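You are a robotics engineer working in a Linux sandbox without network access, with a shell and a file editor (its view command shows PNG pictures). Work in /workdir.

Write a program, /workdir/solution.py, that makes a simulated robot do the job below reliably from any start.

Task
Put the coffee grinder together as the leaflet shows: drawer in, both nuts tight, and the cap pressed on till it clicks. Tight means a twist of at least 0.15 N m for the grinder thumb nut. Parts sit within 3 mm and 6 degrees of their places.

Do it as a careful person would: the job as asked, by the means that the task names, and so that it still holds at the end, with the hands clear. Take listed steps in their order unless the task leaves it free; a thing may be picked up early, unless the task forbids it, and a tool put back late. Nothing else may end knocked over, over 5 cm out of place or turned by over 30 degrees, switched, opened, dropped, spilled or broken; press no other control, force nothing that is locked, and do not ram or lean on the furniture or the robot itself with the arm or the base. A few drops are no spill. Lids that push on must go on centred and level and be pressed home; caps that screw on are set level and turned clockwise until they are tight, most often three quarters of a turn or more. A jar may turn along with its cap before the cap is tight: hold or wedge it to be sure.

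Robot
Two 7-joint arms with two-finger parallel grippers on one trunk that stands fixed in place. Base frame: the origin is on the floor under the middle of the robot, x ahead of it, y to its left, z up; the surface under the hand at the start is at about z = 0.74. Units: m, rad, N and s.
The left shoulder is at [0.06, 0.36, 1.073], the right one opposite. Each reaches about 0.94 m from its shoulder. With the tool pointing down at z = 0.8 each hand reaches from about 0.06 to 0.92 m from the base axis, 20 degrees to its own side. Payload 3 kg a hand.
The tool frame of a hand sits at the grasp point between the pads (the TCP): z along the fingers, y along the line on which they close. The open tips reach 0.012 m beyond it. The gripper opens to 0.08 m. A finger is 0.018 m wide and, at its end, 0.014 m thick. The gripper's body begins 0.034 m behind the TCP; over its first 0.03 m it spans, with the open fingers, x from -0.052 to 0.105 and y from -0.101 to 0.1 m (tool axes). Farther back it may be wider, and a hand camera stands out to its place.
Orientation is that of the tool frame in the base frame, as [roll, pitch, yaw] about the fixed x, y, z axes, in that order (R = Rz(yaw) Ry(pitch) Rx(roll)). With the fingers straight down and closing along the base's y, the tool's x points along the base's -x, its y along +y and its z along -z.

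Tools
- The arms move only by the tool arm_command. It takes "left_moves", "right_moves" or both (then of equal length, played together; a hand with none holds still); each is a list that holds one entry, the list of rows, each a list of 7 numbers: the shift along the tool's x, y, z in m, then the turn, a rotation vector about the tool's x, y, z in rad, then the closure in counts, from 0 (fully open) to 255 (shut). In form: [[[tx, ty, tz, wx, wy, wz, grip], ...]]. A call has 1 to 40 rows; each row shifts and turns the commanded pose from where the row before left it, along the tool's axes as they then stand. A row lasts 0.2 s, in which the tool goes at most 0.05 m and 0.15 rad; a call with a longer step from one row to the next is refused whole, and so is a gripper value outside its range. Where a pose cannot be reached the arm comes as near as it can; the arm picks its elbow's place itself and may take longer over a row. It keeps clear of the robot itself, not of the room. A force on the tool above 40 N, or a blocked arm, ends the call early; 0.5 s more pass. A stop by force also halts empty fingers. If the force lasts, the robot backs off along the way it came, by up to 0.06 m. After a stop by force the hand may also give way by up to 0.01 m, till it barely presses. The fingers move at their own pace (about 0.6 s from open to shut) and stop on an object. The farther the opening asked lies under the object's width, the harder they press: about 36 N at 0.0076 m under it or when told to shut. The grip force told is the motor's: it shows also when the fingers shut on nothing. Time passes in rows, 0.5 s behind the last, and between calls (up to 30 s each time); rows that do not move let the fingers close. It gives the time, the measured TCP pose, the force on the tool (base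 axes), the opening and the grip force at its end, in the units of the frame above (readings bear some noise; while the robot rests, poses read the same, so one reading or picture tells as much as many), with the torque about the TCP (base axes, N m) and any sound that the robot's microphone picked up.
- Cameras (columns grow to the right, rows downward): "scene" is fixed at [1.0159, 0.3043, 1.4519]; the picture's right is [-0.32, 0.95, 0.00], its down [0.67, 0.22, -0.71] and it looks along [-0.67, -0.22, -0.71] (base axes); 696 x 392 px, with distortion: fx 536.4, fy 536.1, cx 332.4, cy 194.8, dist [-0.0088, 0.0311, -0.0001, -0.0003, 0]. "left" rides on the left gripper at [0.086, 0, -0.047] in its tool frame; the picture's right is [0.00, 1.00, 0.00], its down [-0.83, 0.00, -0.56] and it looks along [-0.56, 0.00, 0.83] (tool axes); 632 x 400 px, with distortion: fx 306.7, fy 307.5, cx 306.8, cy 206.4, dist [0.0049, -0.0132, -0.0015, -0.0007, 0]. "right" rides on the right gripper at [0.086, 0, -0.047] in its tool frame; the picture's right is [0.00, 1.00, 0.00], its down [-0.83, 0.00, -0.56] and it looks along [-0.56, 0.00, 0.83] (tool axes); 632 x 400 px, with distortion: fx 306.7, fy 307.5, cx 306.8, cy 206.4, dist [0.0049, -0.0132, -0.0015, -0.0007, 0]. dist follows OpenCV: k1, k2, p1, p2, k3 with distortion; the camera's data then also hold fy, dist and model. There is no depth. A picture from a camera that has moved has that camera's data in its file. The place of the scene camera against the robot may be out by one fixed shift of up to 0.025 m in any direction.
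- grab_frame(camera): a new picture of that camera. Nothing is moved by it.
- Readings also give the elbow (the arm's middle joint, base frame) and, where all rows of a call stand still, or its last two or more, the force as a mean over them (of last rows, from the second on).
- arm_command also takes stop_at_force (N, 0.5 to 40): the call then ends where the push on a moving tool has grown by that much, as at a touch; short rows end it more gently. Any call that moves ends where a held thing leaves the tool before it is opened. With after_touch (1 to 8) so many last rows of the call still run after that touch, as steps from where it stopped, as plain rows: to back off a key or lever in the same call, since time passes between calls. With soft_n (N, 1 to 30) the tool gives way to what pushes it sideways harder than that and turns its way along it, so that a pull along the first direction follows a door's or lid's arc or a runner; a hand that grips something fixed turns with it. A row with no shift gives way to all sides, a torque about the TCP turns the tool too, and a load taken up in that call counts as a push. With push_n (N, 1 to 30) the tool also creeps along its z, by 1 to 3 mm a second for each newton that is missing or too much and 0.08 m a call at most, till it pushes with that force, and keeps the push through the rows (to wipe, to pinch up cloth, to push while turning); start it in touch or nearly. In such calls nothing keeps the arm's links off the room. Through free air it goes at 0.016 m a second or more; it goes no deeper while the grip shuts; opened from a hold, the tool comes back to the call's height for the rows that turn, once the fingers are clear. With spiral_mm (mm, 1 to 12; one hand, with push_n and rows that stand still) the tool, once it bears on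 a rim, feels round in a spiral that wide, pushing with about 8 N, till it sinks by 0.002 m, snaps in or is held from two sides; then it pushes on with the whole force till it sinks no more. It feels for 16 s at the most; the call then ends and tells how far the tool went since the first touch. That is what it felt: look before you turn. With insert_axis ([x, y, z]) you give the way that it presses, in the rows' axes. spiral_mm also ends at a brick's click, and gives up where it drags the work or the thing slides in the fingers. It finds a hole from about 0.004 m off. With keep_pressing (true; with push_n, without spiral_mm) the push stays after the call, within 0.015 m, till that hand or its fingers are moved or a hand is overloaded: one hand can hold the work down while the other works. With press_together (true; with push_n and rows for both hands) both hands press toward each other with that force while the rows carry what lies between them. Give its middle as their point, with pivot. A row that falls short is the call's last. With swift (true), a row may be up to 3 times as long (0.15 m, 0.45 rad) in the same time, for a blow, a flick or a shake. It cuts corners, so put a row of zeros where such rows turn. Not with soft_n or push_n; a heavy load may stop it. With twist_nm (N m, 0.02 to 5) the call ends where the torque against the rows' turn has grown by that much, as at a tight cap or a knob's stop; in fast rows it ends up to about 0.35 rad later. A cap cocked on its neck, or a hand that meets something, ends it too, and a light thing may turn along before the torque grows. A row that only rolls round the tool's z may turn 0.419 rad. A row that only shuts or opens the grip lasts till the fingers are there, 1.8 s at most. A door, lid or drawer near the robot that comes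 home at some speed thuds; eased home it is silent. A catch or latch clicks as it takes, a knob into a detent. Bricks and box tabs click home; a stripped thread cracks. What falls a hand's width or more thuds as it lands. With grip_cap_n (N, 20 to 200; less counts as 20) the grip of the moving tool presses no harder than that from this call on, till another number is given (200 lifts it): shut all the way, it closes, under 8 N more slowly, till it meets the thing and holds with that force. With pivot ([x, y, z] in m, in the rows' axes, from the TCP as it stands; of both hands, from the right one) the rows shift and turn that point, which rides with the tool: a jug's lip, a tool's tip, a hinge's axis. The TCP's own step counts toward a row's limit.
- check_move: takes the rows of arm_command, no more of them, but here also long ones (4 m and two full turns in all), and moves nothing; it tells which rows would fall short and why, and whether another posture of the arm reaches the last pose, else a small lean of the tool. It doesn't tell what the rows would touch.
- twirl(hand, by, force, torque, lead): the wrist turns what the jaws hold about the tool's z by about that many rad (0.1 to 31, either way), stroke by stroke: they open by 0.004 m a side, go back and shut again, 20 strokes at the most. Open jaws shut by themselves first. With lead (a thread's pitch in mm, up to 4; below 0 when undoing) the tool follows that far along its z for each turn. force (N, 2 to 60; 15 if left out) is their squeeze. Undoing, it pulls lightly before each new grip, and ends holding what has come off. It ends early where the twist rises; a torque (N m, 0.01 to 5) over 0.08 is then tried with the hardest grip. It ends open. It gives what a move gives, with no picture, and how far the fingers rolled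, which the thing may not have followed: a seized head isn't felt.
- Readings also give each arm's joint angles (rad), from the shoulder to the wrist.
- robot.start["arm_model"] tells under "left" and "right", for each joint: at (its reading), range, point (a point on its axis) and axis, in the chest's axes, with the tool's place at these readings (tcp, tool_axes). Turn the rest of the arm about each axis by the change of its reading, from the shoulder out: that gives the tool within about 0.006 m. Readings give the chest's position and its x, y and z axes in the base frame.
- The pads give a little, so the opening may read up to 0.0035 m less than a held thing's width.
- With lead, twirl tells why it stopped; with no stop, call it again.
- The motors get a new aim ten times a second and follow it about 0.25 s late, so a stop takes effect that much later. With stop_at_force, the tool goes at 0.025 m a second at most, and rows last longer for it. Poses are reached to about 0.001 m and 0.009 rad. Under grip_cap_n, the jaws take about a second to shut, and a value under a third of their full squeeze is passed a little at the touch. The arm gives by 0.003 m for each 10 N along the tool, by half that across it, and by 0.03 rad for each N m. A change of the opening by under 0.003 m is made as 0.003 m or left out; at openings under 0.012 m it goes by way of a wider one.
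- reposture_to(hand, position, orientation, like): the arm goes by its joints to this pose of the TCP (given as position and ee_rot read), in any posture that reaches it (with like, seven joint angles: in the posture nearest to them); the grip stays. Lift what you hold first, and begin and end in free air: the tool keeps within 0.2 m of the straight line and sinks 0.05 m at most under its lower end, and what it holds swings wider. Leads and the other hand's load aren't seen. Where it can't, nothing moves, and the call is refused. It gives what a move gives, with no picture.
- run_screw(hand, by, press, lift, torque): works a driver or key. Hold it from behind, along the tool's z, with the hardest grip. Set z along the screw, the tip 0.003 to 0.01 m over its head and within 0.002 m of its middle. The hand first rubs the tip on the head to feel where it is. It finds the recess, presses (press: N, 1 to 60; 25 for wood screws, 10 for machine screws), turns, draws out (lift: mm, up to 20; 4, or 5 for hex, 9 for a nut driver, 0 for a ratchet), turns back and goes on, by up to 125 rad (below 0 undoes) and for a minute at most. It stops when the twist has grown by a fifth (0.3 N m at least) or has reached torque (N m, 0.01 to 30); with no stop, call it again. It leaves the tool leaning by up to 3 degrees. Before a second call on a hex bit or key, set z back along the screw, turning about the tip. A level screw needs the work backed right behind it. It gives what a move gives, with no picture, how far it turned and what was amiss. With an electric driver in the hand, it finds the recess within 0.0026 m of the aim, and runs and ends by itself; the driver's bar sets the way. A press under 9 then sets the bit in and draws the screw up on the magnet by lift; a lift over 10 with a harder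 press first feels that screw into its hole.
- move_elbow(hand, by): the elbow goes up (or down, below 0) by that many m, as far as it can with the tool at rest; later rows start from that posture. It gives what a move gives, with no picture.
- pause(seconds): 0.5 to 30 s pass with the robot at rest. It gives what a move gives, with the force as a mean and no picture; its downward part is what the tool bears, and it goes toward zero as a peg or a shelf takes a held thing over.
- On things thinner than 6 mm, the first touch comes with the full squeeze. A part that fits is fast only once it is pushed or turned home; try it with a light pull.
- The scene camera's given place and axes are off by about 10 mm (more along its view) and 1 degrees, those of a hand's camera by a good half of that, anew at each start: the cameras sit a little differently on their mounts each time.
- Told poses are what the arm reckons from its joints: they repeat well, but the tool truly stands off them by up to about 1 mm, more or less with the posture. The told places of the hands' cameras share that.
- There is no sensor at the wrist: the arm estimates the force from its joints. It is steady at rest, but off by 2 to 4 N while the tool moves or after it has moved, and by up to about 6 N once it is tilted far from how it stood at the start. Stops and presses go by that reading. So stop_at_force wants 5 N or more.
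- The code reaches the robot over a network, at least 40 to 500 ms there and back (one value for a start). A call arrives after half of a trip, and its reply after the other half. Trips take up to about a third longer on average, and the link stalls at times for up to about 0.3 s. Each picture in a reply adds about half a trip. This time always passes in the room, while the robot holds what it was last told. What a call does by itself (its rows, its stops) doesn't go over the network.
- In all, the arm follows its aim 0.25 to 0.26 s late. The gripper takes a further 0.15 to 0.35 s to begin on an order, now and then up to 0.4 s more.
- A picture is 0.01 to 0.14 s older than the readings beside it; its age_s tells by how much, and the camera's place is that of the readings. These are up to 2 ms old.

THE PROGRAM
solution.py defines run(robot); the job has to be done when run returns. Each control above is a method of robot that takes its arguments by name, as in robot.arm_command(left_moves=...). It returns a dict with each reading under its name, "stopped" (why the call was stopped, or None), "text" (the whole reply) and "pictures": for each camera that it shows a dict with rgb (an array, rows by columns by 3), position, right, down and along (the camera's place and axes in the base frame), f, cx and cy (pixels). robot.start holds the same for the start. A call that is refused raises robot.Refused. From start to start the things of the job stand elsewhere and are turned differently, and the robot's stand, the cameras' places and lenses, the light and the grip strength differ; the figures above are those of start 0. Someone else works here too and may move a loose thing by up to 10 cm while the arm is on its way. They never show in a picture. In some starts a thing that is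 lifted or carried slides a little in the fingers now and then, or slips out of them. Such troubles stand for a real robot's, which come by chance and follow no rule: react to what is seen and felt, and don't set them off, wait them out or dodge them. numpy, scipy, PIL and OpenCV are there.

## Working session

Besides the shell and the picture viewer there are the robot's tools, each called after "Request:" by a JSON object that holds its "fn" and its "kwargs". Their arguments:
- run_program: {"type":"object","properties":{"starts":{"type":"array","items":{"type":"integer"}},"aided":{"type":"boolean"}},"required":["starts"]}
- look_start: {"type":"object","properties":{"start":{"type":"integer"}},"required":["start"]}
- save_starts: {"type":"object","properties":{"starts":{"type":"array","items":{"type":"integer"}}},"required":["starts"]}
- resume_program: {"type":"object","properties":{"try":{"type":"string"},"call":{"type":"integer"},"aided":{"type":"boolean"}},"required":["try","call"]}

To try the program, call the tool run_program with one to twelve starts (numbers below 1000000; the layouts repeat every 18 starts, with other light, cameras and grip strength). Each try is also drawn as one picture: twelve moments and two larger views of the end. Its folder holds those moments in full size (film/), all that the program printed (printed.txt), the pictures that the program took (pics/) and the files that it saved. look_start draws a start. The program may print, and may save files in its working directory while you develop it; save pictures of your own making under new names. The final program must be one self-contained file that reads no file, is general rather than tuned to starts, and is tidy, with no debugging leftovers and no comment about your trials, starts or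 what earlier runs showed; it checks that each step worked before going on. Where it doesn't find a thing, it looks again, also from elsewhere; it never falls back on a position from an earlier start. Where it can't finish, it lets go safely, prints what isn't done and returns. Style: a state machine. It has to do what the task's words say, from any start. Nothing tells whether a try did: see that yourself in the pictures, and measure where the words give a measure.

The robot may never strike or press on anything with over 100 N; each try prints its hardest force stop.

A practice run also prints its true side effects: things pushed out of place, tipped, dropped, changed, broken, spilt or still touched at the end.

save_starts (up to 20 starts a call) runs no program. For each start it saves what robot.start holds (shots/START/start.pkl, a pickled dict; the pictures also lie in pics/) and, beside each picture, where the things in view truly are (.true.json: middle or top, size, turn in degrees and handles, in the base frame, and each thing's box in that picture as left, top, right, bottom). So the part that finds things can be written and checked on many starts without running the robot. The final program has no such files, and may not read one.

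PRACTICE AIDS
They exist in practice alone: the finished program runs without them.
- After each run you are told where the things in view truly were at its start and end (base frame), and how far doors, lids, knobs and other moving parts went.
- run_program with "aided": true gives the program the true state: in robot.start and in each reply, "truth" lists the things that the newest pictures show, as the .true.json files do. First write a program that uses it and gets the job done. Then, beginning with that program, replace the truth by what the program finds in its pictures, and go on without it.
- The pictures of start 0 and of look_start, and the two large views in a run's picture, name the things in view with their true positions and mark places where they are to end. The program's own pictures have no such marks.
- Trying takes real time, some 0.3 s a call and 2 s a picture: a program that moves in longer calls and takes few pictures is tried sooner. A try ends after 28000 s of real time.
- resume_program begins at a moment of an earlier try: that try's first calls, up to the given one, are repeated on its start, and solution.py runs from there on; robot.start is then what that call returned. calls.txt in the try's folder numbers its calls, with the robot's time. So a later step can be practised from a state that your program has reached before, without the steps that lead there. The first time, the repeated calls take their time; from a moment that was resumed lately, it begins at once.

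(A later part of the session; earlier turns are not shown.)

```bash
cd /workdir; cat src/d_arm.py; cat t_plan.py
```

```text
# ---------------------------------------------------------------------------------------------
# The arms
# ---------------------------------------------------------------------------------------------

FULL_GAP = 0.08
FINGERS_DOWN = pose_of(turn=(0, np.pi, 0))


def tool_pose(position, heading=0.0, tilt=0.0):
    """Fingers down, turned about the vertical, then tilted so that the camera's side rises."""
    return level(position, heading) @ FINGERS_DOWN @ pose_of(turn=(0, tilt, 0))


def heading_of(tool):
    return np.arctan2(-tool[..., 0, 1], tool[..., 1, 1])


def straight(start, goal, step=0.045, turn_step=0.13):
    """Poses along the straight way from start (left out) to goal."""
    turn = turn_of(inverse(start) @ goal)
    shift = goal[:3, 3] - start[:3, 3]
    count = int(np.ceil(max(norm(shift) / step, norm(turn) / turn_step, 1e-6)))
    return [shifted(start, share * shift) @ pose_of(turn=share * turn)
            for share in np.arange(1, count + 1) / count]


class Arm:
    """One arm: its kinematics, the pose last asked of it, its fingers and its camera."""

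    def __init__(self, robot, name):
        self.robot, self.name = robot, name
        self.side = 1 if name == 'left' else -1
        self.reading = robot.start
        model = robot.start['arm_model'][name]
        chest = pose_of(robot.start['chest position'])
        chest[:3, :3] = np.transpose(robot.start['chest axes'])
        self.home, self.limits = np.array(model['at']), np.array(model['range'])
        self.pivots = place(chest, np.array(model['point']))
        self.axes = unit(np.array(model['axis']) @ chest[:3, :3].T)
        self.home_tool = chest @ pose_of(
            model['tcp'], Rotation.from_matrix(np.transpose(model['tool_axes'])).as_rotvec())
        self.shoulder = self.pivots[0]
        self.eye = Eye()
        self.aim = self.tool
        self.closure = 0
        self.heard = ''

    def read(self, quantity):
        return np.array(self.reading[f'{self.name}_{quantity}'], float)

    @property
    def tool(self):
        turn = Rotation.from_euler('xyz', self.read('ee_rot')).as_rotvec()
        return pose_of(self.read('position'), turn)

    @property
    def gap(self):
        return float(self.read('finger_gap'))

    def forward(self, joints):
        """Tool poses, joint pivots and joint axes for rows of joint angles."""
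        chain, pivots, axes = np.tile(np.eye(4), (len(joints), 1, 1)), [], []
        for pivot, axis, angles in zip(self.pivots, self.axes, (joints - self.home).T):
            pivots.append(chain[:, :3, :3] @ pivot + chain[:, :3, 3])
            axes.append(chain[:, :3, :3] @ axis)
            link = np.tile(np.eye(4), (len(joints), 1, 1))
            link[:, :3, :3] = Rotation.from_rotvec(np.outer(angles, axis)).as_matrix()
            link[:, :3, 3] = pivot - link[:, :3, :3] @ pivot
            chain = chain @ link
        return chain @ self.home_tool, np.stack(pivots, 1), np.stack(axes, 1)

    def polar(self, tools):
        """Bearing and distance of the wrist from the shoulder, and the wrist's roll."""
        wrist = tools[..., :2, 3] - 0.2 * tools[..., :2, 2] - self.shoulder[:2]
        bearing = np.arctan2(wrist[..., 1], wrist[..., 0])
        middle = self.limits[6].mean()
        return bearing, norm(wrist), middle + wrap(self.side * (heading_of(tools) - bearing) - middle)

    def solve(self, tools):
        """Elbow-up joint angles for tool poses, their room to the joints' limits, and the pivots."""
        bearing, _, roll = self.polar(tools)
        joints = np.tile([0, 0, 0, 2.0, 0, 1.1, 0], (len(tools), 1))
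        joints[:, 0], joints[:, 6] = -self.side * bearing, roll
        for _ in range(22):
            reached, pivots, axes = self.forward(joints)
            turn = Rotation.from_matrix(tools[:, :3, :3] @ reached[:, :3, :3].transpose(0, 2, 1))
            error = np.c_[tools[:, :3, 3] - reached[:, :3, 3], 0.3 * turn.as_rotvec()]
            slopes = np.dstack([np.cross(axes, reached[:, None, :3, 3] - pivots), 0.3 * axes])
            step = error * np.minimum(1, 0.06 / np.maximum(norm(error), 1e-9))[:, None]
            square = slopes.transpose(0, 2, 1) @ slopes + 2e-4 * np.eye(6)
            joints += (slopes @ np.linalg.solve(square, step[..., None]))[..., 0]
        room = np.minimum(joints - self.limits[:, 0], self.limits[:, 1] - joints).min(1)
        room = np.minimum(room, joints[:, 3] - 0.6)
        return joints, np.where(norm(error) < MM, room, -1), pivots

    def swing(self, start, goal):
        """Poses from start to goal on an arc about the shoulder, rolling the way the wrist can."""
        ends = np.array([start, goal])
        bearing, distance, roll = self.polar(ends)
        headings = bearing + self.side * roll
        leans = [level((0, 0, 0), -heading) @ end for heading, end in zip(headings, ends)]
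        lean = turn_of(inverse(leans[0]) @ leans[1])
        length = norm(goal[:3, 3] - start[:3, 3]) + 0.2 * norm(lean) + 0.05 * abs(np.diff(bearing)[0])
        turning = np.hypot(np.diff(headings)[0], norm(lean))
        poses = []
        for share in spread(0, 1, 1 / max(length / 0.04, turning / 0.13, 1))[1:]:
            mix = np.array([1 - share, share])
            pose = level((0, 0, 0), mix @ headings) @ leans[0] @ pose_of(turn=share * lean)
            out = mix @ distance * np.array([np.cos(mix @ bearing), np.sin(mix @ bearing)])
            pose[:3, 3] = [*(self.shoulder[:2] + out + 0.2 * pose[:2, 2]), mix @ ends[:, 2, 3]]
            poses.append(pose)
        return poses

    def call(self, control, **options):
        """Works one of the robot's controls. Returns why it was stopped, or None."""
        try:
            self.reading = getattr(self.robot, control)(**options)
        except self.robot.Refused as refusal:
            raise Trouble(f'{control} was refused: {refusal}') from None
        self.heard += str(self.reading.get('heard') or '')
        return self.reading['stopped']

    def play(self, steps, **options):
        """Moves the tool by these steps, each in its own axes. Returns why it stopped, or None."""
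        for first in range(0, len(steps), 40):
            batch = steps[first:first + 40]
            rows = [[*map(float, s[:3, 3]), *map(float, turn_of(s)), self.closure] for s in batch]
            stopped = self.call('arm_command', **{self.name + '_moves': [rows]}, **options)
            if stopped:
                self.aim = self.tool
                return stopped
            self.aim = functools.reduce(np.matmul, batch, self.aim)
        return None

    def follow(self, poses, **options):
        """Takes the tool through these poses. Returns why it was stopped, or None."""
        stages = [self.aim]
        for pose in poses:
            stages += straight(stages[-1], pose, 0.049, 0.148)
        return self.play([inverse(a) @ b for a, b in zip(stages, stages[1:])], **options)

    def roll(self, angle, advance=0.0):
        """Sets the fingers as asked, then rolls the tool about its z while it advances along it."""
        count = int(abs(angle) / 0.4) + 1
        step = pose_of((0, 0, advance / count), (0, 0, angle / count))
        return self.play([np.eye(4)] + [step] * count)

    def raise_elbow(self):
        """Brings the elbow back on top if it has wandered aside, as the plans take it to be there."""
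        _, (pivots,), _ = self.forward(self.read('joint angles')[None])
        aside = (pivots[3] - self.shoulder) @ unit(np.cross(UP, pivots[4] - self.shoulder))
        if abs(aside) > 0.035:
            with contextlib.suppress(Trouble):
                self.call('move_elbow', hand=self.name, by=0.15)
            note('elbow', round(aside, 3), self.read('joint angles'), (self.tool[:3, 3] - self.aim[:3, 3]) * 1e3, self.reading['t'])

    def ask_gap(self, gap):
        """Sets the opening that the next move takes the fingers to."""
        self.closure = int(np.clip(round(255 * (1 - gap / FULL_GAP)), 0, 255))

    def set_gap(self, gap, **options):
        self.ask_gap(gap)
        self.follow([self.aim], **options)

    def look(self):
        """Takes a picture; later moves are reckoned from the pose that it tells."""
        picture = self.robot.grab_frame(camera=self.name)['pictures'][self.name]
        view = View(self.eye, picture, self.tool, self.gap)
        self.aim = view.tool
        return view
from dev import *
import dev,__main__
ims=[]
for s in sys.argv[2:]:
    sc=pickle.load(open(f'v/scene{s}.pkl','rb'))
    for n,b in sc.things.items(): b.shape=SHAPES[kind_of(n)]
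    R=FakeRobot(int(s.split('_')[0])); arms=[Arm(R,'left'),Arm(R,'right')]; NOTES.clear(); t=time.time()
    moves=plan_workplace(sc,arms); P=[(k,x) for k,x in enumerate(NOTES) if x[0]=='place']; i=min(range(len(P)),key=lambda i:P[i][1][3])
    f=lambda N:' '.join(f"{x[1][:3]}:"+(f"{x[2].arm.name[0]}{np.degrees(np.arcsin(x[2].grasp[2,0])):.0f}={x[2].cost:.1f}" if x[2] else 'None') for x in N)
    print(s,'best %.1f at %d/%d'%(P[i][1][3],i,len(P)),[(n,(g[:2,3]*1e3).astype(int).tolist()) for n,g in moves],f(NOTES[(P[i-1][0]+1 if i else 0):P[i][0]]).replace('-0=','='),round(time.time()-t),'s',flush=True)
    for n,g in moves[:-1]: sc.things[n+' x']=Body(SHAPES[kind_of(n)],raised(g,.06))
    im=show_scene(sc,[(sc.case.pose,(0,255,0))]+([(moves[-1][1],(0,0,255))] if moves else [])); cv2.putText(im,str(s),(5,20),0,.7,(255,255,255),2); ims.append(im[:,20:300])
cv2.imwrite(sys.argv[1],hcat(ims))
```

```bash
cd /workdir; cat src/g_job.py
```

```text
# ---------------------------------------------------------------------------------------------
# The job
# ---------------------------------------------------------------------------------------------

# Survey pictures: the camera's x and y (m), the tool's heading and tilt (degrees).
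SURVEY = {
    'right': ((0.30, -0.24, 0, 20), (0.45, 0.05, -50, 15), (0.55, -0.05, 90, 15),
              (0.76, -0.12, 150, 10)),
    'left': ((0.42, 0.2, -90, 15), (0.42, -0.12, -90, 20), (0.66, 0.14, -90, 15),
             (0.70, 0.0, -150, 10), (0.62, 0.0, 0, 10), (0.36, -0.15, 10, 15), (0.33, 0.08, 0, 20)),
}
SURVEY_HEIGHT = TABLE + 0.31
CAMERA = np.array([0.086, 0, -0.047])
IN_HAND = leeway((0.6, 0.4, 0.15), (0.1, 0.5, 0.1))
ON_SEAT = leeway((0.4, 0.4, 2), (1, 1.5, 3))
IN_SLOT = leeway((0.4, 3, 0.3), (0.2, 0.2, 0.5))
AS_GUIDE = leeway((1, 1, 0.15), (0.6, 0.6, 2))
TOUCH = 6               # N
CAP_PRESS = 34          # N
TIGHT = 0.15            # N m
PITCH = 1 * MM
THREAD = 5.95 * MM      # a nut runs down this far before it begins to bear
TWIST_STEP = 0.18       # rad
TWISTS = 8              # the wrist's torque is noisy, and is taken as a mean over so many steps
PATIENCE = 6            # mishaps borne in one step
NOT_HOME = 'it is not home yet'


class Job:
    """The state machine. Each state is a method that returns the next state, or None at the end."""

    def __init__(self, robot):
        self.arms = [Arm(robot, 'left'), Arm(robot, 'right')]
        self.arm = None         # the arm at work; the other one is parked
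        self.scene = None
        self.plan = None
        self.origin = None      # where the held part was taken from
        self.goal = None        # where it is to stand on the table, if it is not bound for its seat
        self.hold = None        # its pose in the tool frame
        self.retries = 0        # how often it was offered to its seat in vain
        self.agenda = None      # moves on the table that come first; None till they are planned
        self.on_seat = False    # this step's part was let go at its seat
        self.fast = False       # and, if a nut or the cap, has come tight or clicked
        self.slack = 0.0        # how far a nut has yet to run down
        self.idle_twists = []   # what the wrist reads there while nothing resists it
        self.mishaps = []       # of this step

    def run(self, state=None):
        state = state or self.survey
        while state is not None:
            note('state', state.__name__, self)
            try:
                state = state()
            except Trouble as trouble:
                print(f'{self.step.name}: {trouble}')
                self.mishaps.append(trouble)
                state = self.recover if len(self.mishaps) <= PATIENCE else self.give_up

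    @property
    def done(self):
        return self.scene.fitted if self.scene else []

    @property
    def step(self):
        return STEPS[min(len(self.done), len(STEPS) - 1)]

    @property
    def kind(self):
        return kind_of(self.plan.name)

    @property
    def part(self):
        return self.scene.things[self.plan.name]

    # -- moving -------------------------------------------------------------------------------

    def unhindered(self, stopped):
        if stopped:
            raise Trouble(f'the move was stopped: {stopped}')

    def go(self, poses):
        """A move that nothing should get in the way of."""
        self.unhindered(self.arm.follow(poses))

    def use(self, arm):
        """Parks the other arm and makes this one the arm at work."""
        if arm is not self.arm:
            if self.arm is not None:
                self.park()
            self.arm = arm

    def park(self):
        self.travel(tool_pose((0.35, self.arm.side * 0.62, 1.2), self.arm.side * 0.6))

    def travel(self, goal):
        """Takes the tool up, over everything on the way, and down to the goal."""
        arm = self.arm
        arm.raise_elbow()
        start = arm.aim
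        way = np.array([start, *arm.swing(start, goal)])
        height = SURVEY_HEIGHT
        if self.scene is not None:
            points, held = np.vstack([HAND_CLOUD, finger_cloud(FULL_GAP), finger_cloud(0.03)]), []
            if self.hold is not None:
                points = np.vstack([points, place(self.hold, self.part.shape.cloud)])
                held = [self.plan.name]
            points = carried(way, points)
            lacking = self.scene.relief(*held).under(points, 12 * MM) + 0.02 - points[..., 2]
            height = (way[:, 2, 3] + lacking.max(1)).max()
        ends = [raised(pose, max(height - pose[2, 3], 0)) for pose in (start, goal)]
        step = 0.015 if self.hold is not None and self.kind == 'case' else 0.045
        stages = [start, *[ends[0]] * 2, *arm.swing(*ends), ends[1], goal]
        self.go([p for a, b in zip(stages, stages[1:]) for p in straight(a, b, step, 3.2 * step)])
        if norm(arm.tool[:3, 3] - goal[:3, 3]) > 0.01:
            raise Trouble('the arm did not get to where it was sent')

    def feel(self, goal, step=4 * MM, force=TOUCH):
        """Moves to the goal till it touches something; returns how far short of it it ends."""
        arm = self.arm
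        way = unit(goal[:3, 3] - arm.aim[:3, 3])
        offset = arm.aim[:3, 3] - arm.tool[:3, 3]
        stopped = arm.follow(straight(arm.aim, goal, step), stop_at_force=force)
        short = (goal[:3, 3] - offset - arm.tool[:3, 3]) @ way
        note('feel', short, stopped, arm)
        return short

    def rise(self, height):
        return self.feel(raised(self.arm.aim, height), 5 * MM, 8)

    def height(self):
        """How high the held part's foot is above the case's (mm)."""
        return ((self.arm.tool @ self.hold)[2, 3] - self.scene.case.position[2]) / MM

    def grope(self):
        """Feels for the hole in a spiral, and pushes the held part down into it."""
        arm = self.arm
        down = [float(value) for value in -arm.aim[2, :3]]
        arm.follow([arm.aim] * 2, push_n=7, spiral_mm=3, insert_axis=down)
        arm.aim = arm.tool
        note('grope', self.height())

    def holds_part(self):
        return -4.5 * MM < self.arm.gap - GRIPS[self.kind].width * MM < 2 * MM

    def check_hold(self):
        if not self.holds_part():
            raise Trouble(f'the {self.kind} is not in the fingers')

    def let_go(self, room=8):
        self.arm.set_gap(opening(self.kind, room))
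        self.part.pose = self.arm.tool @ self.hold
        self.hold = None

    # -- looking ------------------------------------------------------------------------------

    def look_round(self, arm):
        self.use(arm)
        arm.ask_gap(FULL_GAP)
        aside = place(level((0, 0, 0), 2.4 * len(self.mishaps)), np.array([0.025, 0, 0]))
        views = []
        for x, y, heading, tilt in SURVEY[arm.name]:
            spot = (x, y, SURVEY_HEIGHT) + aside * bool(self.mishaps)
            pose = tool_pose(spot, *np.radians([heading, tilt]))
            self.travel(shifted(pose, -pose[:3, :3] @ CAMERA * [1, 1, 0]))
            views.append(arm.look())
        return views

    def look_at(self, point, height):
        """Pictures of a point from this high above the table, from two sides."""
        headings = np.radians(np.arange(0, 360, 20))
        ahead = (TABLE + height - point[2]) * 0.25 - CAMERA[0]
        poses = np.array([level((*point[:2], TABLE + height), heading)
                          @ tool_pose((-ahead, 0, 0), 0, 0.25) for heading in headings])
        relief = self.scene.relief(*([] if self.hold is None else [self.plan.name]))
        costs = arm_costs(self.arm, poses, relief) + hand_costs(poses, (FULL_GAP,), relief, relief)
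        views = []
        while len(views) < 2 and np.isfinite(costs.min()):
            self.travel(poses[costs.argmin()])
            views.append(self.arm.look())
            if self.hold is not None:
                views[-1].foreground.append(Body(self.part.shape, views[-1].tool @ self.hold))
            costs[abs(wrap(headings - headings[costs.argmin()])) < 1.5] = np.inf
        if not views:
            raise Trouble('there is no place to look from')
        return views

    def sight(self):
        """Takes a picture, and measures in it how the held part sits in the fingers."""
        self.check_hold()
        view, part, scenery = self.arm.look(), self.part, self.scene.bodies()
        part.pose = view.tool @ self.hold
        pads = view.tool @ pose_of((0, 0, PAD_MIDDLE * MM))
        refine([part], [view], scenery, IN_HAND, (1.5, 1, 0.7), pads)
        hold = inverse(view.tool) @ part.pose
        note('held', self.plan.name, part, [view], merit(part, [view], scenery), inverse(self.hold) @ hold)
        self.hold = hold
        return view

    def take_aim(self, guide='case'):
        """Measures the held part, the case and the guide in one picture."""
        scene, views = self.scene, [self.sight()]
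        if not scene.track('case', views):
            raise Trouble('the case is not where it was')
        if guide != 'case':
            score, pose = scene.fit(guide, views, scene.things[guide].pose, AS_GUIDE, (2, 1.2, 0.7))
            if score > 0.5:
                scene.move(guide, pose)

    def seat(self, guide='case'):
        """Where the part of this step belongs, lined up with the top of its guide."""
        case = self.scene.case
        seat = level(place(case.pose, self.step.pose[:3, 3]), yaw_of(case.pose))
        if guide != 'case':
            body = self.scene.things[guide]
            seat[:2, 3] = place(body.pose, body.shape.solids[0].corners[:, 1].max() * UP)[:2]
        return seat

    def tool_for(self, pose):
        """The tool pose that brings the held part to this pose."""
        return pose @ self.plan.put_turn @ inverse(self.hold)

    def find_on_seat(self, views):
        """Fits this step's part at its seat or short of it; False if the views don't show it."""
        scene, step = self.scene, self.step
        self.part.pose = scene.case.pose @ step.resting
        if not scene.track('case', views):
            raise Trouble('the case is not where it was')
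        way, doubt, most = (UP, ON_SEAT, 18) if step.mouths else (np.array([0, -1, 0]), IN_SLOT, 60)
        fits = []
        for short in range(0, most, 3):
            pose = scene.case.pose @ shifted(step.resting, short * MM * way)
            score, pose = scene.fit(step.name, views, pose, doubt, (2.5, 1.5, 0.8))
            fits.append((score - 0.005 * min(short, 15), pose))
        score, self.part.pose = best_of(fits)
        return score > CONVINCING

    # -- states -------------------------------------------------------------------------------

    def survey(self):
        """Looks over the whole table with both hands' cameras."""
        if self.arm is None:
            for self.arm in self.arms[::-1]:
                self.go([raised(self.arm.aim, max(SURVEY_HEIGHT + 0.03 - self.arm.aim[2, 3], 0))])
        arms = self.arms[::-1] if self.scene is None else self.by_readiness()
        views = [view for arm in arms for view in self.look_round(arm)]
        if self.scene is None:
            self.scene = Scene(views)
        else:
            self.scene.take_stock(views)
        self.agenda = None
        return self.choose

    def by_readiness(self):
        return sorted(self.arms, key=lambda arm: arm is not self.arm)

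    def choose(self):
        """Plans the next move: one on the table that makes room, or this step's part to its seat."""
        scene, step, arms = self.scene, self.step, self.by_readiness()
        self.plan, self.goal, self.retries, self.on_seat, self.fast = None, None, 0, False, False
        for name in ('case', step.name):
            if name not in scene.things:
                raise Trouble(f'the {kind_of(name)} was not found')
        if self.agenda is None:
            self.agenda = [] if self.done else plan_workplace(scene, arms)
        if not self.agenda:
            self.plan = plan_step(step, scene.things, scene.ground, arms)
            aside = None if self.plan else plan_aside(step, scene.things, scene.things, scene, arms)
            self.agenda = [(step.name, aside[1])] if aside else []
        if self.agenda:
            name, self.goal = self.agenda.pop(0)
            tilts = GRIPS[kind_of(name)].tilts + SPARE_TILTS
            self.plan = plan_move(name, scene.things, scene.ground, self.goal, arms, tilts)
        if self.plan is None:
            raise Trouble('no way was found to take the part to its seat')
        return self.pick

    def pick(self):
        """Lines the open fingers up on the part by sight, grips it and lifts it."""
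        plan, scene, arm = self.plan, self.scene, self.plan.arm
        self.use(arm)
        before = self.part.pose

        def standing():
            part = self.part
            yaw = yaw_of(part.pose if part.shape.period else before)
            return level(part.position, yaw) @ plan.pick_turn

        arm.ask_gap(opening(self.kind, 14))
        self.travel(raised(standing() @ plan.grasp, HOVER))
        for _ in range(3):
            views, last = [arm.look()], self.part.position
            if not scene.find_near(plan.name, views, 0.03):
                raise Trouble(f'the {self.kind} is not where it was')
            note('shift', (self.part.position - last) * 1e3)
            if norm(self.part.position - before[:3, 3]) > 7 * MM:
                raise Trouble(f'the {self.kind} has moved')
            if norm(self.part.position - last) < 2 * MM:
                break
        grasp = standing() @ plan.grasp
        clear = self.part.cloud[:, 2].max() + 0.02 - grasp[2, 3]
        self.go([raised(grasp, np.clip(clear, 0.02, HOVER - 0.01))])
        if self.feel(grasp, 5 * MM) > 2 * MM:
            raise Trouble(f'the fingers met something on the way to the {self.kind}')
        views.append(arm.look())
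        if not scene.track(plan.name, views):
            raise Trouble(f'the {self.kind} is not between the fingers')
        miss = (inverse(arm.aim) @ standing() @ plan.grasp)[:3, 3]
        note('miss', miss)
        if norm(miss) > 1.5 * MM:
            self.feel(standing() @ plan.grasp)
        arm.set_gap(0)
        self.origin = standing()
        self.hold = inverse(arm.look().tool) @ self.origin
        self.hold[1, 3] = inverse(plan.grasp)[1, 3]
        self.check_hold()
        self.go(straight(arm.aim, raised(arm.aim, 0.02), 0.007))
        return self.delivery()

    def delivery(self):
        if self.goal is not None:
            return self.set_down
        return self.slide_in if self.kind == 'drawer' else self.insert

    def set_down(self):
        """Stands the held thing on the table."""
        self.travel(self.tool_for(raised(self.goal, 0.03)))
        self.sight()
        if self.feel(self.tool_for(raised(self.goal, 0.004)), 5 * MM) > 8 * MM:
            raise Trouble(f'something is in the way of the {self.kind}')
        self.feel(self.tool_for(raised(self.goal, -0.001)), 2 * MM)
        self.let_go()
        self.part.pose = self.goal @ self.plan.put_turn
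        self.go([raised(self.arm.aim, HOVER)])
        if not self.scene.find_near(self.plan.name, [self.arm.look()], 0.03):
            raise Trouble(f'the {self.kind} is not where it was set down')
        return self.survey if self.retries else self.choose

    def slide_in(self):
        """Slides the drawer into the case, as far as the fingers can hold it."""
        def drawer_at(out, lift=DRAWER_LIFT):
            return self.tool_for(self.seat() @ pose_of((0, -out, lift)))

        self.travel(drawer_at(-0.07, 0.15))      # from lower down, the drawer hides the case
        self.take_aim()
        self.travel(drawer_at(DRAWER_OUT, 0.03))
        if self.feel(drawer_at(DRAWER_OUT), 5 * MM) > 2 * MM:
            raise Trouble('the drawer met something before the case')
        self.sight()
        self.feel(drawer_at(DRAWER_OUT - 3 * MM))
        if self.feel(drawer_at(drawer_stop(self.plan.grasp))) > 3 * MM:
            self.feel(drawer_at(DRAWER_OUT))
            raise Trouble('the drawer does not go into the case')
        self.let_go()
        self.on_seat = True
        self.go([raised(self.arm.aim, HOVER)])
        return self.push_drawer

    def push_drawer(self):
        """Pushes the drawer home by its knob, with shut fingers."""
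        seat = self.seat()
        out = -place(inverse(seat), self.part.position)[1]
        cost, arm, push = plan_push(seat, out, self.scene.relief('drawer'), self.by_readiness())
        if not np.isfinite(cost):
            raise Trouble('there is no room to push the drawer')

        def fingers_at(out, height=0.0):
            return seat @ pose_of((0, -out, height)) @ push

        self.use(arm)
        arm.ask_gap(0)
        self.travel(fingers_at(out + PUSH_ROOM, HOVER))
        if self.feel(fingers_at(out + PUSH_ROOM), 5 * MM) > 5 * MM:
            raise Trouble('the fingers met something before the drawer')
        self.feel(fingers_at(4 * MM))
        self.feel(fingers_at(-2 * MM), 1 * MM, 5)
        self.go([fingers_at(0.015), fingers_at(0.015, HOVER)])
        arm.set_gap(FULL_GAP)
        return self.check

    def insert(self):
        """Lowers the held part over or into each of its guides, and on to its seat."""
        step, scene = self.step, self.scene

        def part_at(height):
            return self.tool_for(raised(self.seat(guide), (height - step.seat[2]) * MM))

        mouth, guide = step.mouths[0]
        self.arm.heard = ''
        tallest = max(scene.things[name].cloud[:, 2].max() for name in ['case', *self.done])
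        self.travel(part_at(max(mouth + 30, (tallest - TABLE) / MM + 12)))
        self.take_aim(guide)
        end = step.seat[2] + self.plan.drop / MM
        for mouth, guide in step.mouths:
            if self.height() < mouth - 3:
                continue
            if self.feel(part_at(mouth + 5), 5 * MM) > 2 * MM:
                raise Trouble(f'the {self.kind} met something above its seat')
            self.take_aim('case' if guide == 'spindle' else guide)
            self.feel(part_at(mouth + 1.5), 2 * MM)
            self.feel(part_at(max(mouth - 6, end)), 1.5 * MM)
            note('entered', self.height())
            if self.height() > mouth - 2.5:
                self.grope()
            if self.height() > mouth - 2.5:
                raise Trouble(f'the {self.kind} does not go on to its guide')
        if self.kind == 'cap':
            self.press_down()
        elif self.kind != 'nut':
            self.feel(raised(self.arm.aim, (end - self.height()) * MM))
            if self.height() > end + 2:
                raise Trouble(f'the {self.kind} sticks above its seat')
        if self.kind == 'bridge':   # its play is taken up against the way the crank tips the spindle
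            self.feel(shifted(self.arm.aim, -1.6 * MM * scene.case.pose[:3, 0]), 1 * MM)
        self.check_hold()
        self.let_go(6.5)
        self.on_seat = True
        if self.kind == 'nut':
            self.slack, self.idle_twists = THREAD, []
            return self.run_down
        self.rise(0.03)
        return self.check

    def press_down(self):
        """Presses straight down on the cap, listening for its click, and eases off again."""
        arm = self.arm
        self.feel(raised(arm.aim, -0.024), 1.5 * MM, CAP_PRESS)
        self.fast = 'snap' in arm.heard or 'click' in arm.heard
        note('pressed', self.fast, arm.heard)
        self.go([arm.tool])

    def press_cap(self):
        """Presses the cap home with shut fingers."""
        arm, relief = self.arm, self.scene.relief()
        top = place(self.part.pose, 16 * MM * UP) + 12 * MM * UP
        tools = np.array([tool_pose(top, heading) for heading in np.radians(np.arange(0, 360, 15))])
        tool = tools[(arm_costs(arm, tools, relief) + hand_costs(
            raised(tools, 2 * MM), (0,), relief, relief)).argmin()]
        arm.ask_gap(0)
        self.travel(raised(tool, 0.02))
        self.feel(raised(tool, -4 * MM), 2 * MM)
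        self.press_down()
        self.rise(0.03)
        arm.set_gap(opening('cap', 14))
        return self.check

    def wrist_round(self):
        """Tool poses on the seated nut, in clockwise order, through which the wrist can roll."""
        arm, point = self.arm, place(self.seat(), 16 * MM * UP)
        bearing = arm.polar(tool_pose(point))[0]
        rolls = np.arange(*arm.limits[6] + [0.4, -0.4], TWIST_STEP)[::-arm.side]
        tools = np.array([tool_pose(point, bearing + arm.side * roll) for roll in rolls])
        relief = self.scene.relief('case', self.plan.name, *self.done)
        costs = arm_costs(arm, tools, relief) + hand_costs(tools, (0.04,), relief, relief)
        runs = np.flatnonzero(np.diff(np.r_[0, np.isfinite(costs), 0])).reshape(-1, 2)
        if not len(runs) or np.diff(runs).max() < 3:
            raise Trouble('there is no room to turn the nut')
        return tools[slice(*runs[np.diff(runs).argmax()])]

    def regrip(self, tool, gap):
        """Lets go of the nut and rolls back to this pose; the next move takes it at this gap."""
        arm = self.arm
        arm.ask_gap(opening('nut', 6.5))
        if norm(arm.tool[:3, 3] - tool[:3, 3]) > 6 * MM:
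            self.travel(raised(tool, 0.03))
            if self.feel(tool) > 2 * MM:
                raise Trouble('the fingers met something on the way to the nut')
        else:
            self.unhindered(arm.roll(arm.side * (arm.polar(arm.aim)[2] - arm.polar(tool)[2])))
        self.idle_twists.append(arm.read('moment')[2])
        arm.aim = arm.tool
        self.go([tool])
        arm.ask_gap(gap)

    def run_down(self):
        """Spins the nut down its stud in long strokes, with a grip that slips before it does harm."""
        arm, tools = self.arm, self.wrist_round()
        count = int(np.ceil(2 * np.pi * self.slack / PITCH / (TWIST_STEP * (len(tools) - 1))))
        advance = self.slack / count
        for _ in range(count):
            self.regrip(raised(tools[0], self.slack), opening('nut', -1.5))
            self.unhindered(arm.roll(2 * np.pi * advance / PITCH, 0.7 * advance))
            self.check_hold()
            self.slack -= advance
            self.idle_twists.append(arm.read('moment')[2])
            note('stroke', arm.tool[:3, 3] * 1e3, arm.read('wrist_force'), arm.read('moment') * 100, arm.read('grip_force'))
        return self.tighten

    def case_turned(self):
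        """How far the case has gone round clockwise with the nut since it was last seen."""
        scene, stud, views = self.scene, self.seat(), [self.arm.look()]
        fits = []
        for turn in np.arange(4) * TWIST_STEP / 3:
            pose = stud @ level((0, 0, 0), -turn) @ inverse(self.step.pose)
            score, pose = scene.fit('case', views, pose, STANDING, (2.5, 1.5, 0.8))
            fits.append((score - 0.3 * turn, pose))
        score, pose = best_of(fits)
        turn = wrap(yaw_of(stud) - yaw_of(pose)) if score > CONVINCING else 0
        if turn > np.radians(2):
            scene.move('case', pose)
        return turn

    def tighten(self):
        """Twists the nut with the hardest grip, a little at a time and with the case in view, till
        the wrist feels it bear or it takes the case along."""
        arm, tools = self.arm, self.wrist_round()
        count = min(TWISTS, len(tools) - 1)
        cameras = carried(tools, CAMERA[None])[count // 2:count // 2 - count, 0]
        start = tools[norm(cameras - self.scene.case.position).argmax()]
        twists = []
        while not self.fast and len(twists) < 3 * TWISTS:
            if len(twists) % count == 0:
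                self.regrip(start, 0)
            self.unhindered(arm.roll(TWIST_STEP))
            self.check_hold()
            twists.append(arm.read('moment')[2] - np.mean(self.idle_twists))
            turned = self.case_turned()
            self.fast = turned > np.radians(2) or sum(twists[-TWISTS:]) > TWISTS * TIGHT
            note('twist', round(twists[-1], 2), round(np.degrees(turned), 1), arm.tool[:3, 3] * 1e3, arm.read('wrist_force'), arm.read('grip_force'))
        arm.ask_gap(opening('nut', 14))
        self.go([arm.aim])
        self.rise(0.03)
        return self.check

    def check(self):
        """Makes sure by sight that this step's part sits where it belongs."""
        scene, step = self.scene, self.step
        if not self.find_on_seat([self.arm.look()]):
            if not self.find_on_seat(self.look_at(self.part.middle, 0.24)):
                self.on_seat = False
                raise Trouble(f'the {self.kind} is not at its seat')
        off = inverse(scene.case.pose @ step.resting) @ self.part.pose
        note('check', step.name, self.fast, off)
        turn = np.degrees(turn_of(off))
        seated = (norm(off[:3, 3]) < 2.8 * MM and norm(turn[:2]) < 6
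                  and (abs(turn[2]) < 4 or not self.part.shape.period))
        unproven = self.kind in ('nut', 'cap') and not self.fast
        if not seated or unproven and self.mishaps.count(NOT_HOME) < 2:
            return self.amend
        if unproven:
            print(f'{step.name}: it sits at its seat, but gave no sign of being fast')
        self.part.pose = scene.case.pose @ step.resting
        scene.fitted.append(step.name)
        self.mishaps, self.on_seat = [], False
        return self.choose if len(self.done) < len(STEPS) else self.finish

    def amend(self):
        """Goes at a part again that is at its seat but not home."""
        print(f'{self.step.name}: {NOT_HOME}')
        self.mishaps.append(NOT_HOME)
        if len(self.mishaps) > PATIENCE:
            return self.give_up
        above = self.part.position[2] - self.seat()[2, 3]
        self.slack, self.fast = np.clip(above - PITCH, max(self.slack, PITCH), THREAD), False
        ways = {'drawer': self.push_drawer, 'nut': self.run_down, 'cap': self.press_cap}
        return ways.get(self.kind, self.choose)

    def get_clear(self):
        """Lifts the hand straight up, with the part if it is still held and comes along."""
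        if self.hold is not None and not self.holds_part():
            self.let_go(14)
            self.on_seat = self.goal is None and norm((self.part.pose - self.seat())[:2, 3]) < 0.1
        elif self.hold is None and self.on_seat and self.holds_part():
            self.arm.set_gap(opening(self.kind, 8))
        if self.rise(0.05) > 0.02 and self.hold is not None:
            self.let_go()
            self.on_seat = self.goal is None
            self.rise(0.05)

    def recover(self):
        """Gets clear after a mishap and looks again before going on."""
        self.get_clear()
        if self.hold is None and not self.on_seat:
            return self.survey
        if self.goal is not None:
            self.goal, self.plan.put_turn, self.retries = self.origin, np.eye(4), 1
            return self.set_down
        before = self.scene.case.pose
        found = self.scene.find_near('case', self.look_at(self.scene.case.middle, 0.33), 0.11)
        if self.hold is None:
            self.on_seat = found
            return self.check if found else self.survey
        self.retries += 1
        if not found or self.retries > 2 or norm(self.scene.case.position - before[:3, 3]) > 0.01:
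            self.goal, self.plan.put_turn = self.origin, np.eye(4)
        return self.delivery()

    def give_up(self):
        """Puts back what is held, takes the hands clear and tells what is left undone."""
        print('Not done:', ', '.join(step.name for step in STEPS[len(self.done):]))
        with contextlib.suppress(Trouble):
            self.get_clear()
            if self.hold is not None:
                self.goal, self.plan.put_turn = self.origin, np.eye(4)
                self.set_down()
        if self.hold is not None:
            with contextlib.suppress(Trouble):
                self.feel(raised(self.arm.aim, TABLE - self.arm.aim[2, 3]), 5 * MM)
                self.let_go()
        return self.finish

    def finish(self):
        with contextlib.suppress(Trouble):
            self.park()


def run(robot):
    Job(robot).run()
```

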